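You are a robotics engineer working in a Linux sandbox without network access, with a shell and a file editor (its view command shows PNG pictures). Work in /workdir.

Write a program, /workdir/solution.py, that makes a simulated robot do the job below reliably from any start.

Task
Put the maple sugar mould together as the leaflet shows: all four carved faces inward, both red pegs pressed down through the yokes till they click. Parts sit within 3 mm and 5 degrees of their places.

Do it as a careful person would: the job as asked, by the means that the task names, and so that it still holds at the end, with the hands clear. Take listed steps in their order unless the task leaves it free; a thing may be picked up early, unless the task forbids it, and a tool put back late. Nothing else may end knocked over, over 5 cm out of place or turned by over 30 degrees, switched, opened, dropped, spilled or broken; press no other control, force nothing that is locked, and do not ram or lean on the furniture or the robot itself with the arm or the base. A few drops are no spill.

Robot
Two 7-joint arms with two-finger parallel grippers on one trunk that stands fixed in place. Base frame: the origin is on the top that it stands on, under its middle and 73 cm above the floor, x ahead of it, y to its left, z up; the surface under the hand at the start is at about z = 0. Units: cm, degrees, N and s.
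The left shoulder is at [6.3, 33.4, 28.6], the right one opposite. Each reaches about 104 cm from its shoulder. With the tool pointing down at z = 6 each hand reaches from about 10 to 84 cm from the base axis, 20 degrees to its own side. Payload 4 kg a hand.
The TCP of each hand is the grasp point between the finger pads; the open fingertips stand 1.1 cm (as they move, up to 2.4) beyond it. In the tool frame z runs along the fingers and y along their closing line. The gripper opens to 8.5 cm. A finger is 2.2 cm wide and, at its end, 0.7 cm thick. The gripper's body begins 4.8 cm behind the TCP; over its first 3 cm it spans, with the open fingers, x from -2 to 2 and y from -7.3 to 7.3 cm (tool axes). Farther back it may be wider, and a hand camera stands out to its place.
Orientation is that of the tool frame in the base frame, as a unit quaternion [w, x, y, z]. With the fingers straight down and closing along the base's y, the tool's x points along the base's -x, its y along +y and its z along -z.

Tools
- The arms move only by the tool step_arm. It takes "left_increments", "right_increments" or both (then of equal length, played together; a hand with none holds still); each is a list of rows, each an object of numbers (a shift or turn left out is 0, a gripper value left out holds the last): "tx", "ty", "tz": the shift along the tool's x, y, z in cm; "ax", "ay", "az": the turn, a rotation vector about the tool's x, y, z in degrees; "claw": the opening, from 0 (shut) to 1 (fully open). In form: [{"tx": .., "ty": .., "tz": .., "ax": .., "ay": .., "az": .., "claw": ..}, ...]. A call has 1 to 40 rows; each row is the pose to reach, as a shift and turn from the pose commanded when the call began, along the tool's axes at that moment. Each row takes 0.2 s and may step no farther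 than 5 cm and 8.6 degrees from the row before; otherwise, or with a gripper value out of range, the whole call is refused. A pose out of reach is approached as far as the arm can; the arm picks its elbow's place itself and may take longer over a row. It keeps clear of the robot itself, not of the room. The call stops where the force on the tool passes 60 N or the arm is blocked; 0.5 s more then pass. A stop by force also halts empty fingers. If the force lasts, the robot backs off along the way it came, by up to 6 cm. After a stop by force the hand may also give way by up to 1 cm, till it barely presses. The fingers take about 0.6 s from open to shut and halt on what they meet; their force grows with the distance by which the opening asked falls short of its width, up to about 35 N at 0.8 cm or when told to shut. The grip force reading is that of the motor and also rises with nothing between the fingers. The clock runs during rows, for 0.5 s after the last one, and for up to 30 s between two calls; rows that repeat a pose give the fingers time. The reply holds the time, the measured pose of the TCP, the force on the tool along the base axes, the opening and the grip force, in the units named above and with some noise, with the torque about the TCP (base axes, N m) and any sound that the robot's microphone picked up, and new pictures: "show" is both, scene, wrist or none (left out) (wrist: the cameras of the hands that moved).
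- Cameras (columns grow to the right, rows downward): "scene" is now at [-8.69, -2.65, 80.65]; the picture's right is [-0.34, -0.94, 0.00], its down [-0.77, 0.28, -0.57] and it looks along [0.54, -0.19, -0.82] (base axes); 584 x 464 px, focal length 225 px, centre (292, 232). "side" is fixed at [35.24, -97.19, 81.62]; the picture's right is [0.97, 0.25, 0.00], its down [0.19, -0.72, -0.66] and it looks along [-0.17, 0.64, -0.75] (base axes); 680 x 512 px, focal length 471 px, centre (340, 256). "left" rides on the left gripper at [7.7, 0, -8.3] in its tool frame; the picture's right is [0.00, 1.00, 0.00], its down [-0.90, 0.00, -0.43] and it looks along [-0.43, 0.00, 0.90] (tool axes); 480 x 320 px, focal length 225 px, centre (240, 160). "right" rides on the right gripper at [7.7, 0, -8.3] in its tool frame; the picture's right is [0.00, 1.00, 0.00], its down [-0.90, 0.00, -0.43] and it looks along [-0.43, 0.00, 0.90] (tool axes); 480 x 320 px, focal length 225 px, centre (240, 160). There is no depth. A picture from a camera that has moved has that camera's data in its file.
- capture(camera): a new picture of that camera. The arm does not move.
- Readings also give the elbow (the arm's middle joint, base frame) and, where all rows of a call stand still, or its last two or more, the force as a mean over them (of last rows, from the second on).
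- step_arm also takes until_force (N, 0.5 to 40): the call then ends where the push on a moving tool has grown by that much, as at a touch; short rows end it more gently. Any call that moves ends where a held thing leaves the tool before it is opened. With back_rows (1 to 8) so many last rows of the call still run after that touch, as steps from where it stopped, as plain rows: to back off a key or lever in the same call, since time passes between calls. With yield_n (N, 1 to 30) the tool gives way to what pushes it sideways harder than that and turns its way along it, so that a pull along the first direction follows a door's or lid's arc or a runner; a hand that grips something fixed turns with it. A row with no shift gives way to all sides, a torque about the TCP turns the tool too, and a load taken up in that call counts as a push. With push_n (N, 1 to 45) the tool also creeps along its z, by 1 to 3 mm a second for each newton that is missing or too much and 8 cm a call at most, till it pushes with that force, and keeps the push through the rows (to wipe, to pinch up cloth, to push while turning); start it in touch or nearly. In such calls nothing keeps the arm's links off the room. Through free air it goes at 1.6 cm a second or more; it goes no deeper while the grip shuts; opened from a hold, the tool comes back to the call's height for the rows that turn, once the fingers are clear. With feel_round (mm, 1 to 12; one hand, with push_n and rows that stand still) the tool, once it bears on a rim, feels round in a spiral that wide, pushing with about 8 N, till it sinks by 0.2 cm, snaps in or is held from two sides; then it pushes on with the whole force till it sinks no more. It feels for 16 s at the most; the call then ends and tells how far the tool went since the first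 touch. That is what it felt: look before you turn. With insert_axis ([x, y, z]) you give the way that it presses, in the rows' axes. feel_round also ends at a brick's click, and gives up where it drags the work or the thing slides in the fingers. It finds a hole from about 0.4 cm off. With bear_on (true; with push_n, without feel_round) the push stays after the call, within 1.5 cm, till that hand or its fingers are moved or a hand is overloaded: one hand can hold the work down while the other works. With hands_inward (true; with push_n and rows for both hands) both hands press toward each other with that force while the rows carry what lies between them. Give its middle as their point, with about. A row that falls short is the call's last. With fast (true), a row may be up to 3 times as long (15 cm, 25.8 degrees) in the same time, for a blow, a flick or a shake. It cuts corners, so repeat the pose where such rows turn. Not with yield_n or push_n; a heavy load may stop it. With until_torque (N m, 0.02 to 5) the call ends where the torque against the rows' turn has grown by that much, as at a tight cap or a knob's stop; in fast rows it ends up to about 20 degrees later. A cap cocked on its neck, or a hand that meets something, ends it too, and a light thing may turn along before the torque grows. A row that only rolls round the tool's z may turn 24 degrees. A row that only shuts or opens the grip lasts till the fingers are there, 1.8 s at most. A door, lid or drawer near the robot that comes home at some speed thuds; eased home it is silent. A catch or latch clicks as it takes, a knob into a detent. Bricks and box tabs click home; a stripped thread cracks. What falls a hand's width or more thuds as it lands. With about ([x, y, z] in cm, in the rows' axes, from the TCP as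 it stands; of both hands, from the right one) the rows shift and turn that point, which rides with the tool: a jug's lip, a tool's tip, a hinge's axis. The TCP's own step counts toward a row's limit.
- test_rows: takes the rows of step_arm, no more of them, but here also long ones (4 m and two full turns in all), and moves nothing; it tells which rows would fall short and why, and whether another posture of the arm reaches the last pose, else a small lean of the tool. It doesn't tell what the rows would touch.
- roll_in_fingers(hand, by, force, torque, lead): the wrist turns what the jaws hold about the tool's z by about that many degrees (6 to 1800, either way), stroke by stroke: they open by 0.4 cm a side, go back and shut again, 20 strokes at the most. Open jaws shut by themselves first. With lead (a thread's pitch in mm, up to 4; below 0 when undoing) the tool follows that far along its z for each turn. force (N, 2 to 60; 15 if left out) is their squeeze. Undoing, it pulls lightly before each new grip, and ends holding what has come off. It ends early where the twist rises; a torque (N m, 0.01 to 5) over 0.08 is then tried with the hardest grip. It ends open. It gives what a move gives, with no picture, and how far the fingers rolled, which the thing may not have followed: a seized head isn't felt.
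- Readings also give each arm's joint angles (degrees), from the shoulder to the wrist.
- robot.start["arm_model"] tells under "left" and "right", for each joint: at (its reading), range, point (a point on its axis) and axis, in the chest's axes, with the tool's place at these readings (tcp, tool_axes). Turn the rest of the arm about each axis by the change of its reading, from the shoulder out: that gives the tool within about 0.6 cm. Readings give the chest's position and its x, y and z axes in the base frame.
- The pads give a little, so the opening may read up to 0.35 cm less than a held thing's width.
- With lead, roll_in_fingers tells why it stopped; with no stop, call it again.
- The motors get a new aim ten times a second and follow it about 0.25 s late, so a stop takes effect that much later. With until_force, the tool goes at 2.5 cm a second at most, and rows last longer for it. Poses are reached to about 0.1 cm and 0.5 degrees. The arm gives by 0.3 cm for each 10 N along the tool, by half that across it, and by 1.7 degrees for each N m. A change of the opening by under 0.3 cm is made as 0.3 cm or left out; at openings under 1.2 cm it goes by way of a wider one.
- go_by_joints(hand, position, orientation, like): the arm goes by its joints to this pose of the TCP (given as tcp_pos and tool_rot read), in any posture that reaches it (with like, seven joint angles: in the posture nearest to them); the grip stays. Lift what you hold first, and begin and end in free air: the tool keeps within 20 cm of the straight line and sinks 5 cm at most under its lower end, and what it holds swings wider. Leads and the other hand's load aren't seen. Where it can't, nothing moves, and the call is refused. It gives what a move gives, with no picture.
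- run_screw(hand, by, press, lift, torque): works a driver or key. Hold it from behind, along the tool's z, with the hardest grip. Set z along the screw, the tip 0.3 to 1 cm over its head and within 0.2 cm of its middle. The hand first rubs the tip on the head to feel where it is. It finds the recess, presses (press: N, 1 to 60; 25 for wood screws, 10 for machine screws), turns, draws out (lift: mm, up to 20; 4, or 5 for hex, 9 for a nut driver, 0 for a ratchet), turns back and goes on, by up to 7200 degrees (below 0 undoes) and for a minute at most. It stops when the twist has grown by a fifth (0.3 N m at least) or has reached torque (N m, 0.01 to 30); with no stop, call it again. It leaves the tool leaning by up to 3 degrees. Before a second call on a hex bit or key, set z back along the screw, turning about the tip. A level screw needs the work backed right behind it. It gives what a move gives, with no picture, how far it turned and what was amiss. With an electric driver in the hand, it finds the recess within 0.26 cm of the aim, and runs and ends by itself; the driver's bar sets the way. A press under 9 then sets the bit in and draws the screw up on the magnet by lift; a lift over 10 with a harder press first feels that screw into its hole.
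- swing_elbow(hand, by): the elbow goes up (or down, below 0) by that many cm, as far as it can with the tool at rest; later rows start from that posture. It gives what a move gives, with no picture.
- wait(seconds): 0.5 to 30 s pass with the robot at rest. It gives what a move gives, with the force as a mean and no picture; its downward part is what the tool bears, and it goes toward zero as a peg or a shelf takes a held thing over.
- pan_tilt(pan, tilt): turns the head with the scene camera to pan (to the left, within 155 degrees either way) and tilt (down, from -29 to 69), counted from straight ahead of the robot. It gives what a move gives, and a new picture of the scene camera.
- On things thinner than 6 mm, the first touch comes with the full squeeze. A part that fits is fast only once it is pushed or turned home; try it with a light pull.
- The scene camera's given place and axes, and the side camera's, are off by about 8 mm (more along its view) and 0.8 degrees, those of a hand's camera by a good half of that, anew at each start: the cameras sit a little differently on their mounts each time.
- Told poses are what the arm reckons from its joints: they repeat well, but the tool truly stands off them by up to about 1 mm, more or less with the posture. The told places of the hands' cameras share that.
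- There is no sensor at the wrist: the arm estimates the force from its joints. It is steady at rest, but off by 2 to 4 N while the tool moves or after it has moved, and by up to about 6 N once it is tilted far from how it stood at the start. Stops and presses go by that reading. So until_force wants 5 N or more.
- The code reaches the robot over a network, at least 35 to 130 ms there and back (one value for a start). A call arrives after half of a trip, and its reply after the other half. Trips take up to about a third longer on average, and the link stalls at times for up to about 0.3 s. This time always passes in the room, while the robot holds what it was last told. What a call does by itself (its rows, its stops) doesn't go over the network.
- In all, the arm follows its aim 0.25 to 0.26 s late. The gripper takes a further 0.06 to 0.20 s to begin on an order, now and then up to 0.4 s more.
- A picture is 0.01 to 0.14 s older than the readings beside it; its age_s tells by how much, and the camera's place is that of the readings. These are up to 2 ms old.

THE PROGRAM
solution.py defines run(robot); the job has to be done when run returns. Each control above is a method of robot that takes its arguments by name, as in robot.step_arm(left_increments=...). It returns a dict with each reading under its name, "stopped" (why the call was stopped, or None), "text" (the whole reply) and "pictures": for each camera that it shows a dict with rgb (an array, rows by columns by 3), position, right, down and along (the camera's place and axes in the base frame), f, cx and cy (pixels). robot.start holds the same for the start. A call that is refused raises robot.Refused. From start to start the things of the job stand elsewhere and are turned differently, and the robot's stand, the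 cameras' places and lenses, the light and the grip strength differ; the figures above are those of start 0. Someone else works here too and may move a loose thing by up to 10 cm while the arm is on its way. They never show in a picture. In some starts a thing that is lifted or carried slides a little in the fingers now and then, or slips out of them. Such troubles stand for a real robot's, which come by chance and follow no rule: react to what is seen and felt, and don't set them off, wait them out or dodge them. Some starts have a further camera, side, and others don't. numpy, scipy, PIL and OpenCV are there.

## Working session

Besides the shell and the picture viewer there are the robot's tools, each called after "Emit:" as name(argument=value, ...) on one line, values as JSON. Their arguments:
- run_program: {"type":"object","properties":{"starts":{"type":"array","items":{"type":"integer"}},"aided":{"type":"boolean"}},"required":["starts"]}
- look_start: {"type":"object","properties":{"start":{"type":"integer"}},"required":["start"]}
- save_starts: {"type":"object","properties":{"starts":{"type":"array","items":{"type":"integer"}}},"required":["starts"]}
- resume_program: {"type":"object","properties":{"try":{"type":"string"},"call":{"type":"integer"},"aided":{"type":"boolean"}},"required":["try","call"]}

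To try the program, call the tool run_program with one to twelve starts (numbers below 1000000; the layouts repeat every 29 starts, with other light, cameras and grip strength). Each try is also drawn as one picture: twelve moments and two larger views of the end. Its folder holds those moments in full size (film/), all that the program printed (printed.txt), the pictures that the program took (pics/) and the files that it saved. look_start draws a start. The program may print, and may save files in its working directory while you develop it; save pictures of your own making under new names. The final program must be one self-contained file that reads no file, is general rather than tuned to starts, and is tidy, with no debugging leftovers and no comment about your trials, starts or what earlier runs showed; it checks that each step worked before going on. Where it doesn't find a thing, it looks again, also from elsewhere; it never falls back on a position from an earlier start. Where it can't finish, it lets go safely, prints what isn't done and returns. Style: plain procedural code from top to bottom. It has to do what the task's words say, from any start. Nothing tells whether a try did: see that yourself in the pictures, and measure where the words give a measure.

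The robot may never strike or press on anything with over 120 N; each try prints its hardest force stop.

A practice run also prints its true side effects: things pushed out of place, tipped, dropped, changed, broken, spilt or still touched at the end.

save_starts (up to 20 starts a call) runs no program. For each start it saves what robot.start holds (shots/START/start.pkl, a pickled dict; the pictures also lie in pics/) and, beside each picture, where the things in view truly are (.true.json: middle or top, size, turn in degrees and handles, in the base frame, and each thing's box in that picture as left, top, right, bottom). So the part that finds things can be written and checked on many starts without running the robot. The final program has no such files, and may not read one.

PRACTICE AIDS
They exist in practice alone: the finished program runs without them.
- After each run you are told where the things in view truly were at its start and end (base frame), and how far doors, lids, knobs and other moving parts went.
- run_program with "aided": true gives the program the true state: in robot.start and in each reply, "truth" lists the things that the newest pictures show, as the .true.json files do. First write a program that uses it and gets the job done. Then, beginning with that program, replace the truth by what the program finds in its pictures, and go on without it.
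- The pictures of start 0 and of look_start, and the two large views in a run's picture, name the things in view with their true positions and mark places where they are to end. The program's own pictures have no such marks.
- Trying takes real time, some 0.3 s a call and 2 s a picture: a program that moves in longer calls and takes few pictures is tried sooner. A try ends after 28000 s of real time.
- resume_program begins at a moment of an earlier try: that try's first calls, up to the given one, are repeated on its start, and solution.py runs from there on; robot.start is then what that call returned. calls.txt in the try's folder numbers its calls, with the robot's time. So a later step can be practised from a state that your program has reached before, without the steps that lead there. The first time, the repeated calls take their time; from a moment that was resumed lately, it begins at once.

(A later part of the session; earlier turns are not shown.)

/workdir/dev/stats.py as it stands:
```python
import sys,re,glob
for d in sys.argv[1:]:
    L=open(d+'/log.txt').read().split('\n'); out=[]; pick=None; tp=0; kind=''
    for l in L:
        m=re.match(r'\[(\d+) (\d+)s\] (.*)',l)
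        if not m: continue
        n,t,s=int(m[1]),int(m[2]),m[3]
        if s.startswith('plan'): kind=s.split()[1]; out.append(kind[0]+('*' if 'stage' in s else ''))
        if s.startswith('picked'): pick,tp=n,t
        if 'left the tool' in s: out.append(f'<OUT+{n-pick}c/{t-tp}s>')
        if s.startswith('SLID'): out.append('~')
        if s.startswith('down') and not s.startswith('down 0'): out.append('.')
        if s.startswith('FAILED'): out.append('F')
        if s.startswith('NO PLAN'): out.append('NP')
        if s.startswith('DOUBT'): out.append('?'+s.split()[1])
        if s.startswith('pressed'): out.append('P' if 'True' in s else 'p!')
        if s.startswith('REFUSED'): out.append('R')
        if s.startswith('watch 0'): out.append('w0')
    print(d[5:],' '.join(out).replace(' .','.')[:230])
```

Emit:
run_program(starts=[200,201,202,203,204,205,206,207,208,209,210,211])

```text
start 200: the program ran to its end; ended at 1256 s after 465 calls; force stops 0; side effects: none; picture: runs/024_start200/film.png
truly, at the start (base frame, cm): mould base middle [24.7, 28.2, 1.1], turned -15.0 degrees; mould side middle [23.8, 50.8, 3.3], turned -105.0 degrees; mould end middle [12.7, 3.5, 3.9], turned -125.0 degrees; notched yoke middle [33.3, 6.8, 1.5], turned 98.0 degrees; mould side middle [35.5, 49.0, 3.3], turned -68.0 degrees; mould end middle [15.7, -4.6, 3.9], turned -83.0 degrees; notched yoke middle [41.0, -33.2, 1.5], turned 87.0 degrees; locking peg middle [38.5, -16.2, 5.3], turned 89.0 degrees; locking peg middle [38.4, -21.2, 5.3], turned 89.0 degrees; leaflet middle [54.3, 47.5, 13.3], turned -93.0 degrees; plastic tumbler middle [51.0, -14.0, 5.3], turned 90.0 degrees; plastic tumbler middle [54.0, -5.0, 5.3], turned 90.0 degrees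; water pitcher middle [51.2, 12.9, 9.5], turned 120.0 degrees; peg block middle [38.5, -18.7, 1.6], turned -91.0 degrees; plastic tumbler middle [54.0, -23.0, 5.3], turned 90.0 degrees
truly, at the end (base frame, cm): mould base middle [24.7, 28.1, 1.1], turned -15.0 degrees; mould side middle [23.9, 24.8, 4.7], turned 165.0 degrees; mould end middle [29.6, 26.8, 6.1], turned -105.0 degrees; notched yoke middle [17.5, 29.9, 7.5], turned 165.0 degrees; mould side middle [25.6, 31.3, 4.7], turned -15.0 degrees; mould end middle [19.9, 29.3, 6.1], turned 75.0 degrees; notched yoke middle [32.0, 26.1, 7.5], turned 165.0 degrees; locking peg middle [17.5, 29.9, 6.1], turned -15.0 degrees; locking peg middle [32.0, 26.2, 6.1], turned 164.0 degrees; leaflet middle [54.3, 47.5, 13.3], turned -93.0 degrees
The mould is together.

start 201: the program ran to its end; ended at 1156 s after 441 calls; force stops 0; side effects: none; picture: runs/024_start201/film.png
truly, at the start (base frame, cm): mould base middle [14.0, -17.9, 1.1], turned -4.0 degrees; mould side middle [14.6, 1.2, 3.3], turned -97.0 degrees; mould end middle [29.4, -44.4, 3.9], turned -83.0 degrees; notched yoke middle [29.2, -30.3, 1.5], turned 6.0 degrees; mould side middle [27.3, 1.2, 3.3], turned -119.0 degrees; mould end middle [19.0, -54.6, 3.9], turned -110.0 degrees; notched yoke middle [17.1, -38.8, 1.5], turned -18.0 degrees; locking peg middle [36.1, -54.9, 5.3], turned 85.0 degrees; locking peg middle [35.7, -59.9, 5.3], turned 85.0 degrees; leaflet middle [51.3, 15.3, 13.3], turned -90.0 degrees; water pitcher middle [46.2, -22.1, 9.5], turned 120.0 degrees; peg block middle [35.9, -57.4, 1.6], turned -95.0 degrees; plastic tumbler middle [49.0, -58.0, 5.3], turned 90.0 degrees; plastic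 tumbler middle [46.0, -49.0, 5.3], turned 90.0 degrees
truly, at the end (base frame, cm): mould base middle [13.9, -17.9, 1.1], turned -5.0 degrees; mould side middle [13.6, -21.2, 4.7], turned 175.0 degrees; mould end middle [18.9, -18.3, 6.1], turned -95.0 degrees; notched yoke middle [21.4, -18.5, 7.5], turned -5.0 degrees; mould side middle [14.2, -14.5, 4.7], turned -5.0 degrees; mould end middle [8.9, -17.4, 6.1], turned 85.0 degrees; notched yoke middle [6.4, -17.1, 7.5], turned 175.0 degrees; locking peg middle [6.4, -17.1, 6.1], turned -66.0 degrees; locking peg middle [21.3, -18.6, 6.1], turned 175.0 degrees; cubby 12 door middle [42.9, 72.1, 37.8], turned to 0.0 degrees (shut 0.0, open 95.0); cubby 11 door middle [12.9, 72.1, 37.8], turned to 0.0 degrees (shut 0.0, open 95.0); plastic tumbler middle [46.0, -49.0, 5.3], turned 90.0 degrees; peg block middle [36.0, -57.4, 1.6], turned -95.0 degrees; plastic tumbler middle [49.0, -58.0, 5.3], turned 90.0 degrees; plastic tumbler middle [49.0, -40.0, 5.3], turned 90.0 degrees; cubby 8 door middle [42.9, 72.1, 67.8], turned to 0.0 degrees (shut 0.0, open 95.0)
truly, parts that move: cubby 12 door turns from 0 (shut) to 95 (open) degrees: 0 at the start, 0 to 0 on the way, 0 at the end; cubby 11 door turns from 0 (shut) to 95 (open) degrees: 0 at the start, 0 to 0 on the way, 0 at the end; cubby 8 door turns from 0 (shut) to 95 (open) degrees: 0 at the start, 0 to 0 on the way, 0 at the end
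The mould is together.

start 202: the program ran to its end; ended at 4501 s after 1352 calls; force stops 0; side effects: tumbler tipped; sugar peg block tipped; tumbler was pushed out of place; tumbler was pushed out of place; picture: runs/024_start202/film.png
truly, at the start (base frame, cm): mould base middle [21.7, 18.8, 1.1], turned -86.0 degrees; mould side middle [19.2, 47.3, 3.3], turned -95.0 degrees; mould end middle [15.2, -9.3, 3.9], turned -99.0 degrees; notched yoke middle [26.8, -1.8, 1.5], turned -26.0 degrees; mould side middle [32.3, 32.0, 3.3], turned -91.0 degrees; mould end middle [20.5, -17.5, 3.9], turned -92.0 degrees; notched yoke middle [15.7, -22.2, 1.5], turned 13.0 degrees; locking peg middle [37.4, -24.9, 5.3], turned 78.0 degrees; locking peg middle [36.4, -29.8, 5.3], turned 78.0 degrees; plastic tumbler middle [49.0, -10.0, 5.3], turned 90.0 degrees; plastic tumbler middle [46.0, -19.0, 5.3], turned 90.0 degrees; water pitcher middle [46.2, 7.9, 9.5], turned 120.0 degrees; plastic tumbler middle [49.0, -28.0, 5.3], turned 90.0 degrees; peg block middle [36.9, -27.4, 1.6], turned -102.0 degrees; leaflet middle [46.5, 43.5, 13.3], turned -87.0 degrees
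truly, at the end (base frame, cm): mould base middle [21.7, 18.6, 1.1], turned -86.0 degrees; mould side middle [18.2, 18.3, 4.7], turned 94.0 degrees; mould end middle [21.3, 23.5, 6.1], turned 4.0 degrees; notched yoke middle [21.2, 26.0, 7.5], turned -86.0 degrees; mould side middle [25.0, 18.7, 4.7], turned -86.0 degrees; mould end middle [21.9, 13.6, 6.1], turned -176.0 degrees; notched yoke middle [22.1, 11.0, 7.5], turned -86.0 degrees; locking peg middle [22.0, 11.0, 6.1], turned 71.0 degrees; locking peg middle [21.1, 26.0, 6.1], turned -163.0 degrees; leaflet middle [46.8, 43.5, 13.3], turned -87.0 degrees
The mould is together.

start 203: the program ran to its end; ended at 1203 s after 450 calls; force stops 0; side effects: none; picture: runs/024_start203/film.png
truly, at the start (base frame, cm): mould base middle [14.7, -8.2, 1.1], turned 91.0 degrees; mould side middle [28.0, 20.1, 3.3], turned -97.0 degrees; mould end middle [17.8, -39.2, 3.9], turned -125.0 degrees; notched yoke middle [40.9, -65.6, 1.5], turned -73.0 degrees; mould side middle [34.7, 16.8, 3.3], turned -79.0 degrees; mould end middle [26.5, -40.7, 3.9], turned -89.0 degrees; notched yoke middle [33.3, -27.0, 1.5], turned 26.0 degrees; locking peg middle [36.0, -49.4, 5.3], turned 99.0 degrees; locking peg middle [36.7, -54.3, 5.3], turned 99.0 degrees; water pitcher middle [51.2, -17.1, 9.5], turned 120.0 degrees; plastic tumbler middle [51.0, -44.0, 5.3], turned 90.0 degrees; plastic tumbler middle [54.0, -53.0, 5.3], turned 90.0 degrees; plastic tumbler middle [54.0, -35.0, 5.3], turned 90.0 degrees; peg block middle [36.3, -51.8, 1.6], turned -81.0 degrees; leaflet middle [51.2, 18.9, 13.3], turned -98.0 degrees
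truly, at the end (base frame, cm): mould base middle [14.7, -8.4, 1.1], turned 90.0 degrees; mould side middle [18.1, -8.4, 4.7], turned -90.0 degrees; mould end middle [14.7, -13.4, 6.1], turned -180.0 degrees; notched yoke middle [14.7, -0.9, 7.5], turned -90.0 degrees; mould side middle [11.3, -8.4, 4.7], turned 90.0 degrees; mould end middle [14.6, -3.4, 6.1], turned 0.0 degrees; notched yoke middle [14.7, -15.9, 7.5], turned -90.0 degrees; locking peg middle [14.7, -0.9, 6.1], turned 60.0 degrees; locking peg middle [14.7, -15.8, 6.1], turned -90.0 degrees; cubby 11 door middle [17.9, 77.1, 37.8], turned to 0.0 degrees (shut 0.0, open 95.0); cubby 12 door middle [47.9, 77.1, 37.8], turned to 0.0 degrees (shut 0.0, open 95.0); peg block middle [36.3, -51.8, 1.6], turned -81.0 degrees; plastic tumbler middle [51.0, -44.0, 5.3], turned 90.0 degrees; plastic tumbler middle [54.0, -53.0, 5.3], turned 90.0 degrees; plastic tumbler middle [54.0, -35.0, 5.3], turned 90.0 degrees
truly, parts that move: cubby 12 door turns from 0 (shut) to 95 (open) degrees: 0 at the start, 0 to 0 on the way, 0 at the end; cubby 11 door turns from 0 (shut) to 95 (open) degrees: 0 at the start, 0 to 0 on the way, 0 at the end
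The mould is together.

start 204: the program ran to its end; ended at 954 s after 377 calls; force stops 0; side effects: none; picture: runs/024_start204/film.png
truly, at the start (base frame, cm): mould base middle [22.1, 14.3, 1.1], turned -32.0 degrees; mould side middle [20.3, 36.8, 3.3], turned -80.0 degrees; mould end middle [10.6, -3.0, 3.9], turned -63.0 degrees; notched yoke middle [3.0, -21.8, 1.5], turned 74.0 degrees; mould side middle [32.4, 44.7, 3.3], turned -88.0 degrees; mould end middle [24.3, -24.9, 3.9], turned -97.0 degrees; notched yoke middle [19.5, -39.7, 1.5], turned 93.0 degrees; locking peg middle [33.3, -27.5, 5.3], turned 84.0 degrees; locking peg middle [32.8, -32.5, 5.3], turned 84.0 degrees; water pitcher middle [46.2, 7.9, 9.5], turned 120.0 degrees; plastic tumbler middle [49.0, -28.0, 5.3], turned 90.0 degrees; plastic tumbler middle [46.0, -19.0, 5.3], turned 90.0 degrees; plastic tumbler middle [49.0, -10.0, 5.3], turned 90.0 degrees; leaflet middle [49.7, 43.9, 13.3], turned -95.0 degrees; peg block middle [33.0, -30.0, 1.6], turned -96.0 degrees
truly, at the end (base frame, cm): mould base middle [22.1, 14.4, 1.1], turned -34.0 degrees; mould side middle [24.0, 17.2, 4.7], turned -33.0 degrees; mould end middle [26.3, 11.6, 6.1], turned -124.0 degrees; notched yoke middle [28.3, 10.2, 7.5], turned -34.0 degrees; mould side middle [20.2, 11.5, 4.7], turned 146.0 degrees; mould end middle [18.0, 17.1, 6.1], turned 56.0 degrees; notched yoke middle [15.8, 18.5, 7.5], turned 146.0 degrees; locking peg middle [28.3, 10.2, 6.1], turned 147.0 degrees; locking peg middle [15.8, 18.4, 6.1], turned 147.0 degrees; leaflet middle [49.7, 43.9, 13.3], turned -95.0 degrees; peg block middle [33.0, -30.0, 1.6], turned -96.0 degrees; plastic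 tumbler middle [49.0, -28.0, 5.3], turned 90.0 degrees
The mould is together.

start 205: the program ran to its end; ended at 931 s after 366 calls; force stops 0; side effects: none; picture: runs/024_start205/film.png
truly, at the start (base frame, cm): mould base middle [17.9, 5.0, 1.1], turned -109.0 degrees; mould side middle [18.5, 34.6, 3.3], turned -84.0 degrees; mould end middle [20.2, -23.6, 3.9], turned -116.0 degrees; notched yoke middle [29.9, -14.4, 1.5], turned 52.0 degrees; mould side middle [24.5, 37.9, 3.3], turned -92.0 degrees; mould end middle [17.8, -35.5, 3.9], turned -94.0 degrees; notched yoke middle [10.3, -21.5, 1.5], turned 132.0 degrees; locking peg middle [30.0, -26.7, 5.3], turned 97.0 degrees; locking peg middle [30.6, -31.7, 5.3], turned 97.0 degrees; plastic tumbler middle [49.0, -38.0, 5.3], turned 90.0 degrees; plastic tumbler middle [46.0, -29.0, 5.3], turned 90.0 degrees; water pitcher middle [46.2, -2.1, 9.5], turned 120.0 degrees; plastic tumbler middle [49.0, -20.0, 5.3], turned 90.0 degrees; peg block middle [30.3, -29.2, 1.6], turned -83.0 degrees; leaflet middle [46.9, 35.7, 13.3], turned -96.0 degrees
truly, at the end (base frame, cm): mould base middle [17.8, 5.0, 1.1], turned -109.0 degrees; mould side middle [21.1, 3.9, 4.7], turned -109.0 degrees; mould end middle [16.2, 0.3, 6.1], turned 161.0 degrees; notched yoke middle [15.4, -2.1, 7.5], turned 71.0 degrees; mould side middle [14.6, 6.1, 4.7], turned 71.0 degrees; mould end middle [19.5, 9.8, 6.1], turned -19.0 degrees; notched yoke middle [20.2, 12.1, 7.5], turned 71.0 degrees; locking peg middle [15.4, -2.1, 6.1], turned 72.0 degrees; locking peg middle [20.3, 12.0, 6.1], turned -75.0 degrees; leaflet middle [46.9, 35.7, 13.3], turned -96.0 degrees; plastic tumbler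 middle [49.0, -38.0, 5.3], turned 90.0 degrees; peg block middle [30.3, -29.2, 1.6], turned -83.0 degrees; plastic tumbler middle [46.0, -29.0, 5.3], turned 90.0 degrees; cubby 12 door middle [42.9, 92.1, 37.8], turned to 0.0 degrees (shut 0.0, open 95.0)
truly, parts that move: cubby 12 door turns from 0 (shut) to 95 (open) degrees: 0 at the start, 0 to 0 on the way, 0 at the end; cubby 11 door turns from 0 (shut) to 95 (open) degrees: 0 at the start, 0 to 0 on the way, 0 at the end
The mould is together.

start 206: the program ran to its end; ended at 984 s after 396 calls; force stops 0; side effects: none; picture: runs/024_start206/film.png
truly, at the start (base frame, cm): mould base middle [19.5, -17.8, 1.1], turned 157.0 degrees; mould side middle [26.2, 10.1, 3.3], turned -71.0 degrees; mould end middle [30.4, -33.4, 3.9], turned -65.0 degrees; notched yoke middle [15.3, -53.6, 1.5], turned -84.0 degrees; mould side middle [35.8, 18.6, 3.3], turned -102.0 degrees; mould end middle [17.9, -38.6, 3.9], turned -115.0 degrees; notched yoke middle [30.1, -50.9, 1.5], turned -20.0 degrees; locking peg middle [37.5, -48.2, 5.3], turned 92.0 degrees; locking peg middle [37.7, -53.2, 5.3], turned 92.0 degrees; water pitcher middle [51.2, -17.1, 9.5], turned 120.0 degrees; plastic tumbler middle [51.0, -44.0, 5.3], turned 90.0 degrees; peg block middle [37.6, -50.7, 1.6], turned -88.0 degrees; plastic tumbler middle [54.0, -53.0, 5.3], turned 90.0 degrees; leaflet middle [51.2, 20.1, 13.3], turned -86.0 degrees; plastic tumbler middle [54.0, -35.0, 5.3], turned 90.0 degrees
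truly, at the end (base frame, cm): mould base middle [19.4, -17.8, 1.1], turned 156.0 degrees; mould side middle [20.8, -14.7, 4.7], turned -24.0 degrees; mould end middle [14.8, -15.9, 6.1], turned 66.0 degrees; notched yoke middle [12.5, -14.8, 7.5], turned -24.0 degrees; mould side middle [18.1, -20.9, 4.7], turned 156.0 degrees; mould end middle [24.0, -19.9, 6.1], turned -114.0 degrees; notched yoke middle [26.3, -20.8, 7.5], turned 156.0 degrees; locking peg middle [26.2, -20.8, 6.1], turned 156.0 degrees; locking peg middle [12.5, -14.7, 6.1], turned -53.0 degrees; cubby 11 door middle [17.9, 77.1, 37.8], turned to 0.0 degrees (shut 0.0, open 95.0); cubby 12 door middle [47.9, 77.1, 37.8], turned to 0.0 degrees (shut 0.0, open 95.0); peg block middle [37.6, -50.7, 1.6], turned -88.0 degrees; plastic tumbler middle [51.0, -44.0, 5.3], turned 90.0 degrees; plastic tumbler middle [54.0, -53.0, 5.3], turned 90.0 degrees; plastic tumbler middle [54.0, -35.0, 5.3], turned 90.0 degrees
truly, parts that move: cubby 12 door turns from 0 (shut) to 95 (open) degrees: 0 at the start, 0 to 0 on the way, 0 at the end; cubby 11 door turns from 0 (shut) to 95 (open) degrees: 0 at the start, 0 to 0 on the way, 0 at the end
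The mould is together.

start 207: the program ran to its end; ended at 1348 s after 475 calls; force stops 0; side effects: none; picture: runs/024_start207/film.png
truly, at the start (base frame, cm): mould base middle [33.4, 11.8, 1.1], turned -86.0 degrees; mould side middle [26.4, 34.6, 3.3], turned -72.0 degrees; mould end middle [12.7, -16.4, 3.9], turned -111.0 degrees; notched yoke middle [21.5, 6.7, 1.5], turned 149.0 degrees; mould side middle [36.6, 41.6, 3.3], turned -99.0 degrees; mould end middle [26.7, -20.6, 3.9], turned -89.0 degrees; notched yoke middle [19.5, -27.9, 1.5], turned 43.0 degrees; locking peg middle [42.0, -22.7, 5.3], turned 60.0 degrees; locking peg middle [39.5, -27.0, 5.3], turned 60.0 degrees; water pitcher middle [51.2, 2.9, 9.5], turned 120.0 degrees; plastic tumbler middle [51.0, -24.0, 5.3], turned 90.0 degrees; plastic tumbler middle [54.0, -33.0, 5.3], turned 90.0 degrees; plastic tumbler middle [54.0, -15.0, 5.3], turned 90.0 degrees; peg block middle [40.8, -24.8, 1.6], turned -120.0 degrees; leaflet middle [53.6, 40.5, 13.3], turned -86.0 degrees
truly, at the end (base frame, cm): mould base middle [33.3, 11.7, 1.1], turned -86.0 degrees; mould side middle [29.9, 11.4, 4.7], turned 94.0 degrees; mould end middle [33.7, 6.7, 6.1], turned -176.0 degrees; notched yoke middle [32.7, 19.1, 7.5], turned 94.0 degrees; mould side middle [36.7, 11.9, 4.7], turned -86.0 degrees; mould end middle [33.0, 16.7, 6.1], turned 4.0 degrees; notched yoke middle [33.8, 4.1, 7.5], turned -86.0 degrees; locking peg middle [32.7, 19.1, 6.1], turned 75.0 degrees; locking peg middle [33.8, 4.1, 6.1], turned 93.0 degrees; leaflet middle [53.6, 40.5, 13.3], turned -86.0 degrees; plastic tumbler middle [54.0, -33.0, 5.3], turned 90.0 degrees; peg block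 middle [40.8, -24.8, 1.6], turned -120.0 degrees
The mould is together.

start 208: the program ran to its end; ended at 933 s after 372 calls; force stops 0; side effects: none; picture: runs/024_start208/film.png
truly, at the start (base frame, cm): mould base middle [20.2, 8.0, 1.1], turned -89.0 degrees; mould side middle [23.1, 36.4, 3.3], turned -102.0 degrees; mould end middle [25.9, -17.9, 3.9], turned -119.0 degrees; notched yoke middle [18.6, -35.1, 1.5], turned 128.0 degrees; mould side middle [28.7, 34.0, 3.3], turned -89.0 degrees; mould end middle [30.1, -26.1, 3.9], turned -93.0 degrees; notched yoke middle [10.3, -22.4, 1.5], turned -45.0 degrees; locking peg middle [33.3, -38.6, 5.3], turned 92.0 degrees; locking peg middle [33.4, -43.6, 5.3], turned 92.0 degrees; plastic tumbler middle [49.0, -38.0, 5.3], turned 90.0 degrees; water pitcher middle [46.2, -2.1, 9.5], turned 120.0 degrees; plastic tumbler middle [46.0, -29.0, 5.3], turned 90.0 degrees; plastic tumbler middle [49.0, -20.0, 5.3], turned 90.0 degrees; peg block middle [33.4, -41.1, 1.6], turned -88.0 degrees; leaflet middle [44.4, 33.9, 13.3], turned -99.0 degrees
truly, at the end (base frame, cm): mould base middle [20.1, 8.0, 1.1], turned -89.0 degrees; mould side middle [16.7, 8.0, 4.7], turned 91.0 degrees; mould end middle [20.0, 13.1, 6.1], turned 1.0 degrees; notched yoke middle [19.9, 15.5, 7.5], turned 91.0 degrees; mould side middle [23.5, 8.1, 4.7], turned -89.0 degrees; mould end middle [20.1, 3.1, 6.1], turned -179.0 degrees; notched yoke middle [20.2, 0.6, 7.5], turned -89.0 degrees; locking peg middle [19.9, 15.5, 6.1], turned 91.0 degrees; locking peg middle [20.2, 0.6, 6.1], turned 90.0 degrees; leaflet middle [44.4, 33.9, 13.3], turned -99.0 degrees; peg block middle [33.4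, -41.1, 1.6], turned -88.0 degrees; plastic tumbler middle [49.0, -38.0, 5.3], turned 90.0 degrees; plastic tumbler middle [46.0, -29.0, 5.3], turned 90.0 degrees; cubby 12 door middle [42.9, 92.1, 37.8], turned to 0.0 degrees (shut 0.0, open 95.0)
truly, parts that move: cubby 11 door turns from 0 (shut) to 95 (open) degrees: 0 at the start, 0 to 0 on the way, 0 at the end; cubby 12 door turns from 0 (shut) to 95 (open) degrees: 0 at the start, 0 to 0 on the way, 0 at the end
The mould is together.

start 209: the program ran to its end; ended at 1128 s after 423 calls; force stops 0; side effects: none; picture: runs/024_start209/film.png
truly, at the start (base frame, cm): mould base middle [21.6, 23.4, 1.1], turned -90.0 degrees; mould side middle [10.0, 52.7, 3.3], turned -110.0 degrees; mould end middle [17.0, -2.2, 3.9], turned -73.0 degrees; notched yoke middle [30.7, 3.3, 1.5], turned -96.0 degrees; mould side middle [34.0, 48.8, 3.3], turned -90.0 degrees; mould end middle [9.2, -12.8, 3.9], turned -117.0 degrees; notched yoke middle [27.5, -28.6, 1.5], turned 110.0 degrees; locking peg middle [32.8, -16.3, 5.3], turned 89.0 degrees; locking peg middle [32.7, -21.3, 5.3], turned 89.0 degrees; leaflet middle [49.6, 52.1, 13.3], turned -88.0 degrees; plastic tumbler middle [46.0, -9.0, 5.3], turned 90.0 degrees; plastic tumbler middle [49.0, 0.0, 5.3], turned 90.0 degrees; water pitcher middle [46.2, 17.9, 9.5], turned 120.0 degrees; plastic tumbler middle [49.0, -18.0, 5.3], turned 90.0 degrees; peg block middle [32.8, -18.8, 1.6], turned -91.0 degrees
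truly, at the end (base frame, cm): mould base middle [21.5, 23.5, 1.1], turned -90.0 degrees; mould side middle [18.1, 23.4, 4.7], turned 90.0 degrees; mould end middle [21.5, 28.5, 6.1], turned 0.0 degrees; notched yoke middle [21.5, 30.9, 7.5], turned 90.0 degrees; mould side middle [24.9, 23.4, 4.7], turned -90.0 degrees; mould end middle [21.4, 18.5, 6.1], turned 180.0 degrees; notched yoke middle [21.4, 15.9, 7.5], turned -90.0 degrees; locking peg middle [21.4, 15.9, 6.1], turned 90.0 degrees; locking peg middle [21.5, 30.9, 6.1], turned -91.0 degrees; leaflet middle [49.6, 52.1, 13.3], turned -88.0 degrees; water pitcher middle [46.2, 17.9, 9.5], turned 120.0 degrees
The mould is together.

start 210: the program ran to its end; ended at 1459 s after 524 calls; force stops 0; side effects: none; picture: runs/024_start210/film.png
truly, at the start (base frame, cm): mould base middle [18.1, 10.1, 1.1], turned -165.0 degrees; mould side middle [21.3, 46.7, 3.3], turned -114.0 degrees; mould end middle [21.7, -13.8, 3.9], turned -83.0 degrees; notched yoke middle [9.3, -9.8, 1.5], turned -97.0 degrees; mould side middle [30.2, 36.5, 3.3], turned -91.0 degrees; mould end middle [20.6, -21.7, 3.9], turned -63.0 degrees; notched yoke middle [35.8, -35.2, 1.5], turned 47.0 degrees; locking peg middle [33.9, -22.0, 5.3], turned 56.0 degrees; locking peg middle [31.1, -26.1, 5.3], turned 56.0 degrees; water pitcher middle [46.2, 7.9, 9.5], turned 120.0 degrees; plastic tumbler middle [49.0, -28.0, 5.3], turned 90.0 degrees; plastic tumbler middle [46.0, -19.0, 5.3], turned 90.0 degrees; plastic tumbler middle [49.0, -10.0, 5.3], turned 90.0 degrees; peg block middle [32.5, -24.1, 1.6], turned -124.0 degrees; leaflet middle [45.3, 43.7, 13.3], turned -86.0 degrees
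truly, at the end (base frame, cm): mould base middle [18.1, 10.1, 1.1], turned -165.0 degrees; mould side middle [19.0, 6.8, 4.7], turned -165.0 degrees; mould end middle [13.3, 8.9, 6.1], turned 105.0 degrees; notched yoke middle [25.3, 12.0, 7.5], turned -165.0 degrees; mould side middle [17.2, 13.4, 4.7], turned 15.0 degrees; mould end middle [23.0, 11.4, 6.1], turned -75.0 degrees; notched yoke middle [10.9, 8.3, 7.5], turned -165.0 degrees; locking peg middle [25.3, 12.0, 6.1], turned 51.0 degrees; locking peg middle [10.9, 8.2, 6.1], turned 5.0 degrees; leaflet middle [45.3, 43.7, 13.3], turned -86.0 degrees; plastic tumbler middle [49.0, -28.0, 5.3], turned 90.0 degrees; peg block middle [32.4, -24.1, 1.6], turned -124.0 degrees
The mould is together.

start 211: the program ran to its end; ended at 1003 s after 391 calls; force stops 0; side effects: none; picture: runs/024_start211/film.png
truly, at the start (base frame, cm): mould base middle [15.7, 10.6, 1.1], turned -87.0 degrees; mould side middle [21.9, 34.2, 3.3], turned -75.0 degrees; mould end middle [23.3, -20.6, 3.9], turned -113.0 degrees; notched yoke middle [18.6, -12.7, 1.5], turned -106.0 degrees; mould side middle [36.5, 30.4, 3.3], turned -59.0 degrees; mould end middle [27.9, -27.7, 3.9], turned -90.0 degrees; notched yoke middle [36.5, -20.8, 1.5], turned -144.0 degrees; locking peg middle [36.6, -30.9, 5.3], turned 74.0 degrees; locking peg middle [35.3, -35.7, 5.3], turned 74.0 degrees; plastic tumbler middle [51.0, -29.0, 5.3], turned 90.0 degrees; plastic tumbler middle [54.0, -20.0, 5.3], turned 90.0 degrees; plastic tumbler middle [54.0, -38.0, 5.3], turned 90.0 degrees; water pitcher middle [51.2, -2.1, 9.5], turned 120.0 degrees; peg block middle [36.0, -33.3, 1.6], turned -106.0 degrees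; leaflet middle [55.5, 34.8, 13.3], turned -86.0 degrees
truly, at the end (base frame, cm): mould base middle [15.7, 10.8, 1.1], turned -87.0 degrees; mould side middle [12.3, 10.6, 4.7], turned 93.0 degrees; mould end middle [15.5, 15.8, 6.1], turned 3.0 degrees; notched yoke middle [16.1, 3.4, 7.5], turned -87.0 degrees; mould side middle [19.1, 11.0, 4.7], turned -87.0 degrees; mould end middle [15.9, 5.8, 6.1], turned -177.0 degrees; notched yoke middle [15.3, 18.3, 7.5], turned 93.0 degrees; locking peg middle [16.1, 3.3, 6.1], turned 92.0 degrees; locking peg middle [15.3, 18.2, 6.1], turned 93.0 degrees; peg block middle [35.9, -33.3, 1.6], turned -106.0 degrees; leaflet middle [55.5, 34.8, 13.3], turned -86.0 degrees; plastic tumbler middle [54.0, -38.0, 5.3], turned 90.0 degrees; plastic tumbler middle [51.0, -29.0, 5.3], turned 90.0 degrees
truly, parts that move: cubby 11 door turns from 0 (shut) to 95 (open) degrees: 0 at the start, 0 to 0 on the way, 0 at the end
The mould is together.
```

```bash
cd /workdir; export OMP_NUM_THREADS=1; python3 dev/stats.py runs/024* | cut -c1-200; grep "PUSH\|pushed\|FAILED\|plan \|DROP\|STOP\|SOUND\|found peg\|found block\|NO PLAN\|picked\|DOUBT\|SLID\|put down" runs/024_start202/log.txt | cut -c1-200 | sed -n '20,140p'
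```

```text
024_start200 s <OUT+2c/4s> F s s e ~ e y ~ y ~. p ~ P p P
024_start201 s s e e ~ ~ y F y y p P p P
024_start202 s s <OUT+5c/15s> F s* <OUT+1c/2s> F s* s* F s* s F s F s* F s e ~ e <OUT+2c/4s> F e <OUT+1c/2s> F e y ~. y p* ~ ?peg F p ~ ~ P p ~ P
024_start203 s s e ~ e ~ y y p ?peg F p P p P
024_start204 s s e e y y p P p P
024_start205 s s ~ e ~ e y ~ y p P p ~ P
024_start206 s s e e y y ~. p P p P
024_start207 s ~ s e ~ e y <OUT+3c/6s> F y* y y ~ p P p P
024_start208 s s e e y y p P p P
024_start209 s s* s e e y y ~. p P p ~ ~ P
024_start210 s ~ s e e y ~ ~ y p <OUT+4c/8s> F p ~ P p <OUT+1c/2s> F p P
024_start211 s s ~ e e y ~. y ~. p P p P
[187 619s] plan side left 113.672 [   0.51     1.583    3.3    -29.582 -110.402  110.402] stage [ 18.35   45.142  10.    -90.729 -52.382 -90.729]
[197 686s] picked [-0.004  0.02   0.053 -0.115  0.116  0.029] 6.600
[198 688s] STOP step_arm stopped in row 7 (left hand): the held thing left the tool; the commanded pose is now the measured one
[198 688s] FAILED
[234 788s] found block [((0.9), 1398, [36.9, -27.4, 0.0, 0.0, -0.0, -101.7])]
[234 788s] found peg [ 37.363 -25.011   9.336] [  37.391  -24.969    0.611    0.005   -0.029 -101.718] 0.000
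[234 788s] found peg [ 36.333 -29.962   9.325] [  36.375  -29.865    0.612    0.005   -0.029 -101.718] 0.000
[262 908s] found block [((0.9), 1426, [36.9, -27.4, 0.0, 0.0, -0.0, -101.7])]
[262 908s] found peg [ 37.368 -25.025   9.331] [  37.396  -24.986    0.614    0.008   -0.036 -101.737] 0.000
[262 908s] found peg [ 36.337 -29.973   9.335] [  36.378  -29.881    0.615    0.008   -0.036 -101.737] 0.000
[266 948s] plan side left 152.414 [ -2.29    1.583   3.3    87.752 -23.513 -23.513] stage [ 27.65  -27.142  10.     46.724 -80.928  46.724]
[276 1007s] picked [ 0.084  0.001 -0.082 -0.06   0.124 -0.494] 6.600
[289 1054s] put down 0.014
[307 1092s] plan side right 84.099 [ -0.883   0.81    3.3   -52.382  90.729 -90.729] stage [  41.3     -6.      10.    -127.279    0.     127.279]
[311 1109s] FAILED
[346 1228s] found block [((0.35), 1026, [44.7, -27.5, -0.0, -0.0, 0.0, -12.2])]
[384 1367s] found block [((0.3), 1521, [44.7, -27.2, 0.0, -0.0, 0.0, -3.1])]
[423 1508s] found block [((0.27), 1969, [44.6, -27.2, 0.0, -0.0, 0.0, -2.9])]
[452 1647s] found block [((0.26), 2600, [44.7, -26.2, 0.0, -0.0, 0.0, -3.0])]
[454 1678s] plan side right 81.722 [  0.721   1.021   3.3    84.923 -35.176 -35.176] stage [ 32.     15.3    10.     69.282 -69.282  69.282]
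[462 1705s] picked [-0.06  -0.131 -0.015 -0.209  0.036 -0.269] 6.600
[471 1735s] STOP step_arm stopped in row 12 (right hand): the force on the tool changed by as much as was asked; the commanded pose now lies on th
[471 1735s] put down 0.037
[482 1760s] plan side left 122.676 [ -0.849   0.      6.071   0.    150.      0.   ] mould [18.359 18.588  1.387 -0.176 -0.152 93.293]
[492 1789s] picked [ 0.019 -0.017 -0.063 -0.127 -0.087 -0.021] 1.480
[501 1816s] FAILED
[504 1823s] plan side left 87.361 [ -0.79    0.025   6.01   -0.304 149.811  -0.041] mould [18.365 18.552  1.38  -0.188 -0.157 93.258]
[512 1840s] FAILED
[515 1848s] plan side left 35.487 [ -0.793   0.018   6.009  -0.248 149.846  -0.035] stage [ 32. -18.   0.   0.   0.  30.]
[521 1906s] STOP step_arm stopped in row 13 (left hand): the force on the tool changed by as much as was asked; the commanded pose now lies on the
[521 1906s] put down 0.175
[525 1911s] FAILED
[561 2009s] found block [((0.27), 1473, [41.0, -28.8, 0.0, 0.0, 0.0, -89.1])]
[589 2110s] found block [((0.25), 1728, [40.9, -28.8, 0.0, 0.0, 0.0, -88.9])]
[616 2220s] found block [((0.23), 1962, [40.9, -28.7, 0.0, 0.0, 0.0, -88.8])]
[643 2326s] found block [((0.22), 2388, [41.0, -28.6, 0.0, -0.0, -0.0, -88.8])]
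[646 2356s] plan side right 1.968 [   0.       0.       6.298 -180.       0.       0.   ] mould [18.359 18.586  1.383 -0.185 -0.206 93.275]
[655 2374s] picked [-0.015  0.     0.053 -0.009 -0.284 -0.332] 1.480
[679 2414s] plan end right 29.547 [  0.      0.      7.399   0.    180.      0.   ] mould [21.458 23.751  2.198 -0.004 -0.221  3.605]
[688 2439s] picked [-0.08   0.004 -0.046  0.071 -0.185 -0.025] 1.390
[695 2457s] SLID [ 0.055  0.009  0.977  0.012  0.205 -0.022] 0.695 0.377 220.600 85
[711 2478s] plan end left 31.452 [   0.       0.       7.399 -180.       0.       0.   ] mould [  22.075   13.777    2.197    0.326   -0.025 -176.25 ]
[724 2520s] picked [-0.075  0.035 -0.047  0.473  0.307 -0.534] 1.390
[726 2524s] STOP step_arm stopped in row 6 (left hand): the held thing left the tool; the commanded pose is now the measured one
[726 2524s] FAILED
[763 2626s] found block [((0.28), 1488, [41.0, -28.7, 0.0, 0.0, 0.0, -89.4])]
[786 2699s] found block [((0.26), 1825, [41.0, -28.7, 0.0, 0.0, 0.0, -89.6])]
[815 2810s] found block [((0.25), 1981, [41.0, -28.7, 0.0, 0.0, 0.0, -89.5])]
[844 2923s] found block [((0.24), 2167, [41.1, -28.6, 0.0, 0.0, 0.0, -89.3])]
[844 2923s] plan end right 42.271 [ -0.44    0.      7.341   0.    165.      0.   ] mould [  22.031   13.792    2.176    0.358   -0.017 -176.351]
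[853 2962s] picked [-0.093 -0.028 -0.012  0.064  0.111 -0.091] 1.390
[854 2964s] STOP step_arm stopped in row 7 (right hand): the held thing left the tool; the commanded pose is now the measured one
[854 2964s] FAILED
[890 3080s] found block [((0.29), 1535, [40.9, -27.2, 0.0, 0.0, -0.0, -89.4])]
[890 3080s] found peg [ 49.251 -30.832   1.901] [ 40.623 -30.431   2.486   1.611  95.838  -1.455] 0.564
[922 3195s] found block [((0.26), 1984, [41.0, -28.3, -0.0, -0.0, -0.0, -92.3])]
[922 3195s] found peg [ 49.265 -30.811   1.866] [ 40.621 -30.555   2.539   0.801  96.099  -0.72 ] 0.557
[965 3338s] found block [((0.26), 2390, [41.0, -28.4, 0.0, -0.0, -0.0, -91.4])]
[965 3338s] found peg [ 49.217 -30.799   1.868] [ 40.597 -30.527   2.524   1.173  96.099  -1.054] 0.565
[995 3468s] found block [((0.26), 2373, [47.8, -27.9, -0.0, -0.0, -0.0, -3.8])]
[995 3468s] found peg [ 49.227 -30.791   1.874] [ 40.547 -30.387   2.297   1.683  94.549  -1.554] 0.575
[995 3468s] plan end left 70.272 [  0.      0.      7.399   0.    180.      0.   ] mould [  22.029   13.787    2.178    0.422    0.013 -176.343]
[1005 3520s] picked [-0.03   0.007 -0.044 -0.07  -0.044 -0.11 ] 1.390
[1021 3556s] STOP step_arm stopped in row 22 (left hand): the force on the tool changed by as much as was asked; the commanded pose now lies on the
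[1028 3561s] plan yoke left 22.647 [  5.45    0.      3.186   0.    180.      0.   ] mould [22.223 11.256  5.979  0.005 -0.265  3.655]
[1037 3591s] picked [-0.058 -0.    -0.04   0.177 -0.132 -0.266] 2.010
[1055 3622s] SLID [-0.257  0.007  0.01  -0.016  6.9    0.095] 0.779 0.323 229.300 85
[1071 3644s] plan yoke right 23.573 [   5.45     0.       3.186 -180.       0.       0.   ] mould [21.235 26.204  5.982  0.021 -0.264  3.729]
[1080 3680s] picked [-0.072  0.014 -0.031 -0.09   0.064  0.153] 2.010
[1104 3718s] plan peg right 68.340 [   2.079    0.       8.164  109.577   -0.    -142.804] stage [ 34.368  -1.899   0.389  44.427 -76.951  48.061]
[1114 3778s] picked [-0.008  0.036 -0.029 -0.044 -0.114 -0.09 ] 2.010
[1123 3801s] SLID [ 0.37   0.044 -0.157  0.003 -7.961  0.092] 0.554 0.416 173.200 85
[1124 3808s] STOP step_arm stopped in row 18 (right hand): the force on the tool changed by as much as was asked; the commanded pose now lies on th
[1125 3809s] STOP step_arm stopped in row 2 (right hand): the force on the tool changed by as much as was asked; the commanded pose now lies on the
[1125 3809s] put down 3.179
[1129 3814s] DOUBT peg 0.436 114.200
[1129 3814s] FAILED
[1165 3929s] found block [((0.21), 710, [6.7, 3.5, -0.0, -0.0, -0.0, -4.0])]
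[1165 3929s] found peg [30.878 -7.6    6.868] [ 35.317  -0.116   6.787  91.633  52.841 -90.153] 0.573
[1165 3929s] found peg [30.036 -9.603  1.57 ] [ 34.267  -2.004   2.093  95.504  56.088 -86.182] 0.714
[1195 4050s] found block [((0.1), 1233, [13.1, 40.0, -0.0, -0.0, 0.0, -121.0])]
[1195 4050s] found peg [29.942 -9.587  1.549] [ 34.305  -2.077   2.086  95.825  55.745 -86.506] 0.630
[1234 4161s] found block [((0.07), 2766, [44.8, -13.3, 0.0, -0.0, -0.0, -122.3])]
[1234 4161s] found peg [30.924 -7.609  6.754] [ 35.303  -0.139   7.125  94.071  54.496 -88.091] 0.564
[1234 4161s] found peg [29.988 -9.582  1.539] [ 34.233  -2.051   2.073  95.575  56.261 -85.986] 0.706
[1234 4161s] plan peg left 110.956 [ -1.192   0.      9.792   0.    135.      0.   ] mould [21.241 26.243  1.89  -0.203 -0.229 93.475]
[1244 4221s] picked [-0.015 -0.055 -0.038  0.297 -0.296 -0.322] 2.010
[1253 4242s] SLID [-0.301 -0.002  0.424  0.022  1.566 -0.088] 0.708 0.708 142.600 1
[1256 4246s] SLID [-0.054 -0.002  0.012  0.023  1.54  -0.1  ] 0.724 0.724 148.500 1
[1277 4299s] STOP step_arm stopped in row 14 (right hand): the force on the tool changed by as much as was asked; the commanded pose now lies on th
[1278 4305s] SOUND heard: snap
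[1280 4308s] plan peg left 139.544 [ -1.91    0.      9.443   0.    120.      0.   ] mould [22.165 11.174  1.887 -0.128 -0.248 63.456]
[1292 4340s] picked [ 0.135 -0.018  0.054 -0.08  -0.069  0.113] 2.010
[1300 4362s] SLID [ 0.193  0.024  0.18  -0.01  -9.064  0.043] 0.760 0.409 172.900 85
[1324 4418s] STOP step_arm stopped in row 14 (right hand): the force on the tool changed by as much as was asked; the commanded pose now lies on th
[1325 4423s] SOUND heard: snap
```

View /workdir/runs/024_start202/film.png

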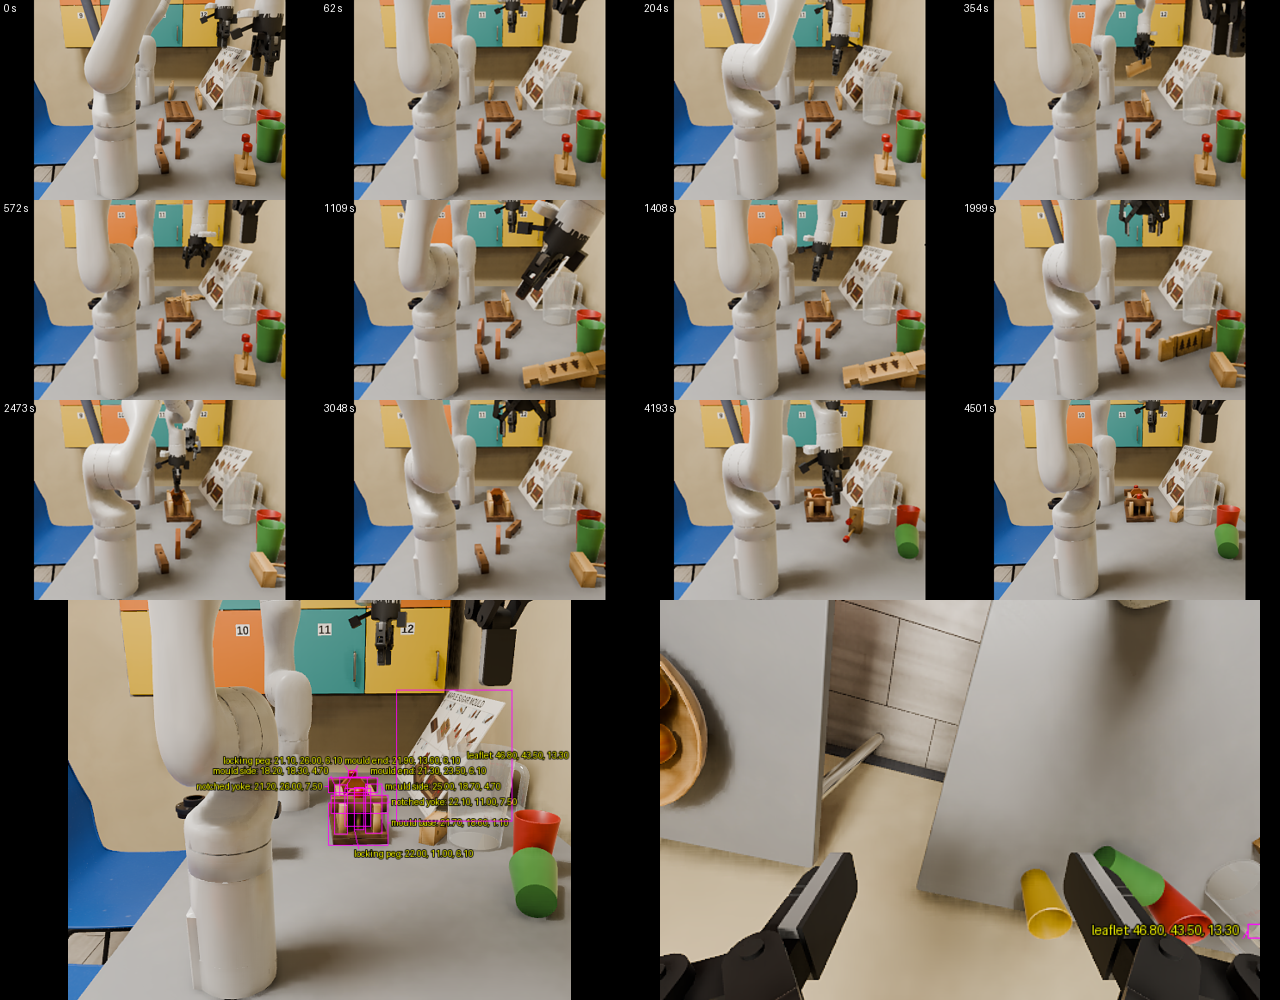

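```bash
cd /workdir; export OMP_NUM_THREADS=1; grep "^\[\(2[7-9][0-9]\|30[0-9]\|31[01]\) " runs/024_start202/log.txt | cut -c1-200; sed -n '276,312p' runs/024_start202/calls.txt | tr '\n' ';'; python3 dev/see.py runs/024_start202 283 284 293 296 299 302 305 307 311 -s 1.05 -c 3
```

```text
[271 999s] refit side [ 0.013 -0.     0.025  0.    -0.076  0.001] 0.872 171.000
[271 999s] around [('side', (0.87), 171)]
[273 1003s] refit side [-0.075 -0.001 -0.017  0.001  0.171 -0.003] 0.842 200.000
[275 1006s] refit side [ 0.03   0.     0.002  0.     0.092 -0.004] 0.673 209.000
[276 1007s] picked [ 0.084  0.001 -0.082 -0.06   0.124 -0.494] 6.600
[284 1034s] watch 37 85.296
[287 1041s] around [('tumbler', (0.84), 62)]
[287 1041s] held [ 0.027  0.009  0.     0.018  0.017 -0.277] 0.609 0.609 624.200 85
[289 1054s] put down 0.014
[293 1060s] refit side [-0.001 -0.038 -0.037  0.572  0.     0.003] 0.800 319.100
[307 1092s] carving side [-0.225 -0.219] 4
[307 1092s] plan side right 84.099 [ -0.883   0.81    3.3   -52.382  90.729 -90.729] stage [  41.3     -6.      10.    -127.279    0.     127.279]
[311 1109s] refit side [0.    0.012 0.006 0.005 0.    0.   ] 0.046 110.800
[311 1109s] FAILED
276 1007.4 s step_arm;277 1009.4 s step_arm;278 1011.2 s step_arm;279 1012.4 s go_by_joints;280 1020.2 s go_by_joints;281 1023.4 s go_by_joints;282 1027.2 s go_by_joints;283 1030.9 s go_by_joints;284 1033.8 s go_by_joints;285 1041.3 s go_by_joints;286 1041.4 s capture;287 1041.6 s capture;288 1050.5 s step_arm;289 1053.9 s step_arm;290 1055.8 s step_arm;291 1057.4 s step_arm;292 1060.2 s step_arm;293 1060.3 s capture;294 1063.8 s go_by_joints;295 1068.4 s go_by_joints;296 1070.9 s go_by_joints;297 1074.1 s go_by_joints;298 1074.2 s capture;299 1075.1 s go_by_joints;300 1079.7 s go_by_joints;301 1079.8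 s capture;302 1080.9 s go_by_joints;303 1085.5 s go_by_joints;304 1085.7 s capture;305 1086.8 s go_by_joints;306 1091.8 s go_by_joints;307 1092.1 s capture;308 1102.1 s step_arm;309 1103.0 s go_by_joints;310 1109.3 s go_by_joints;311 1109.4 s capture;312 1110.3 s step_arm;
```

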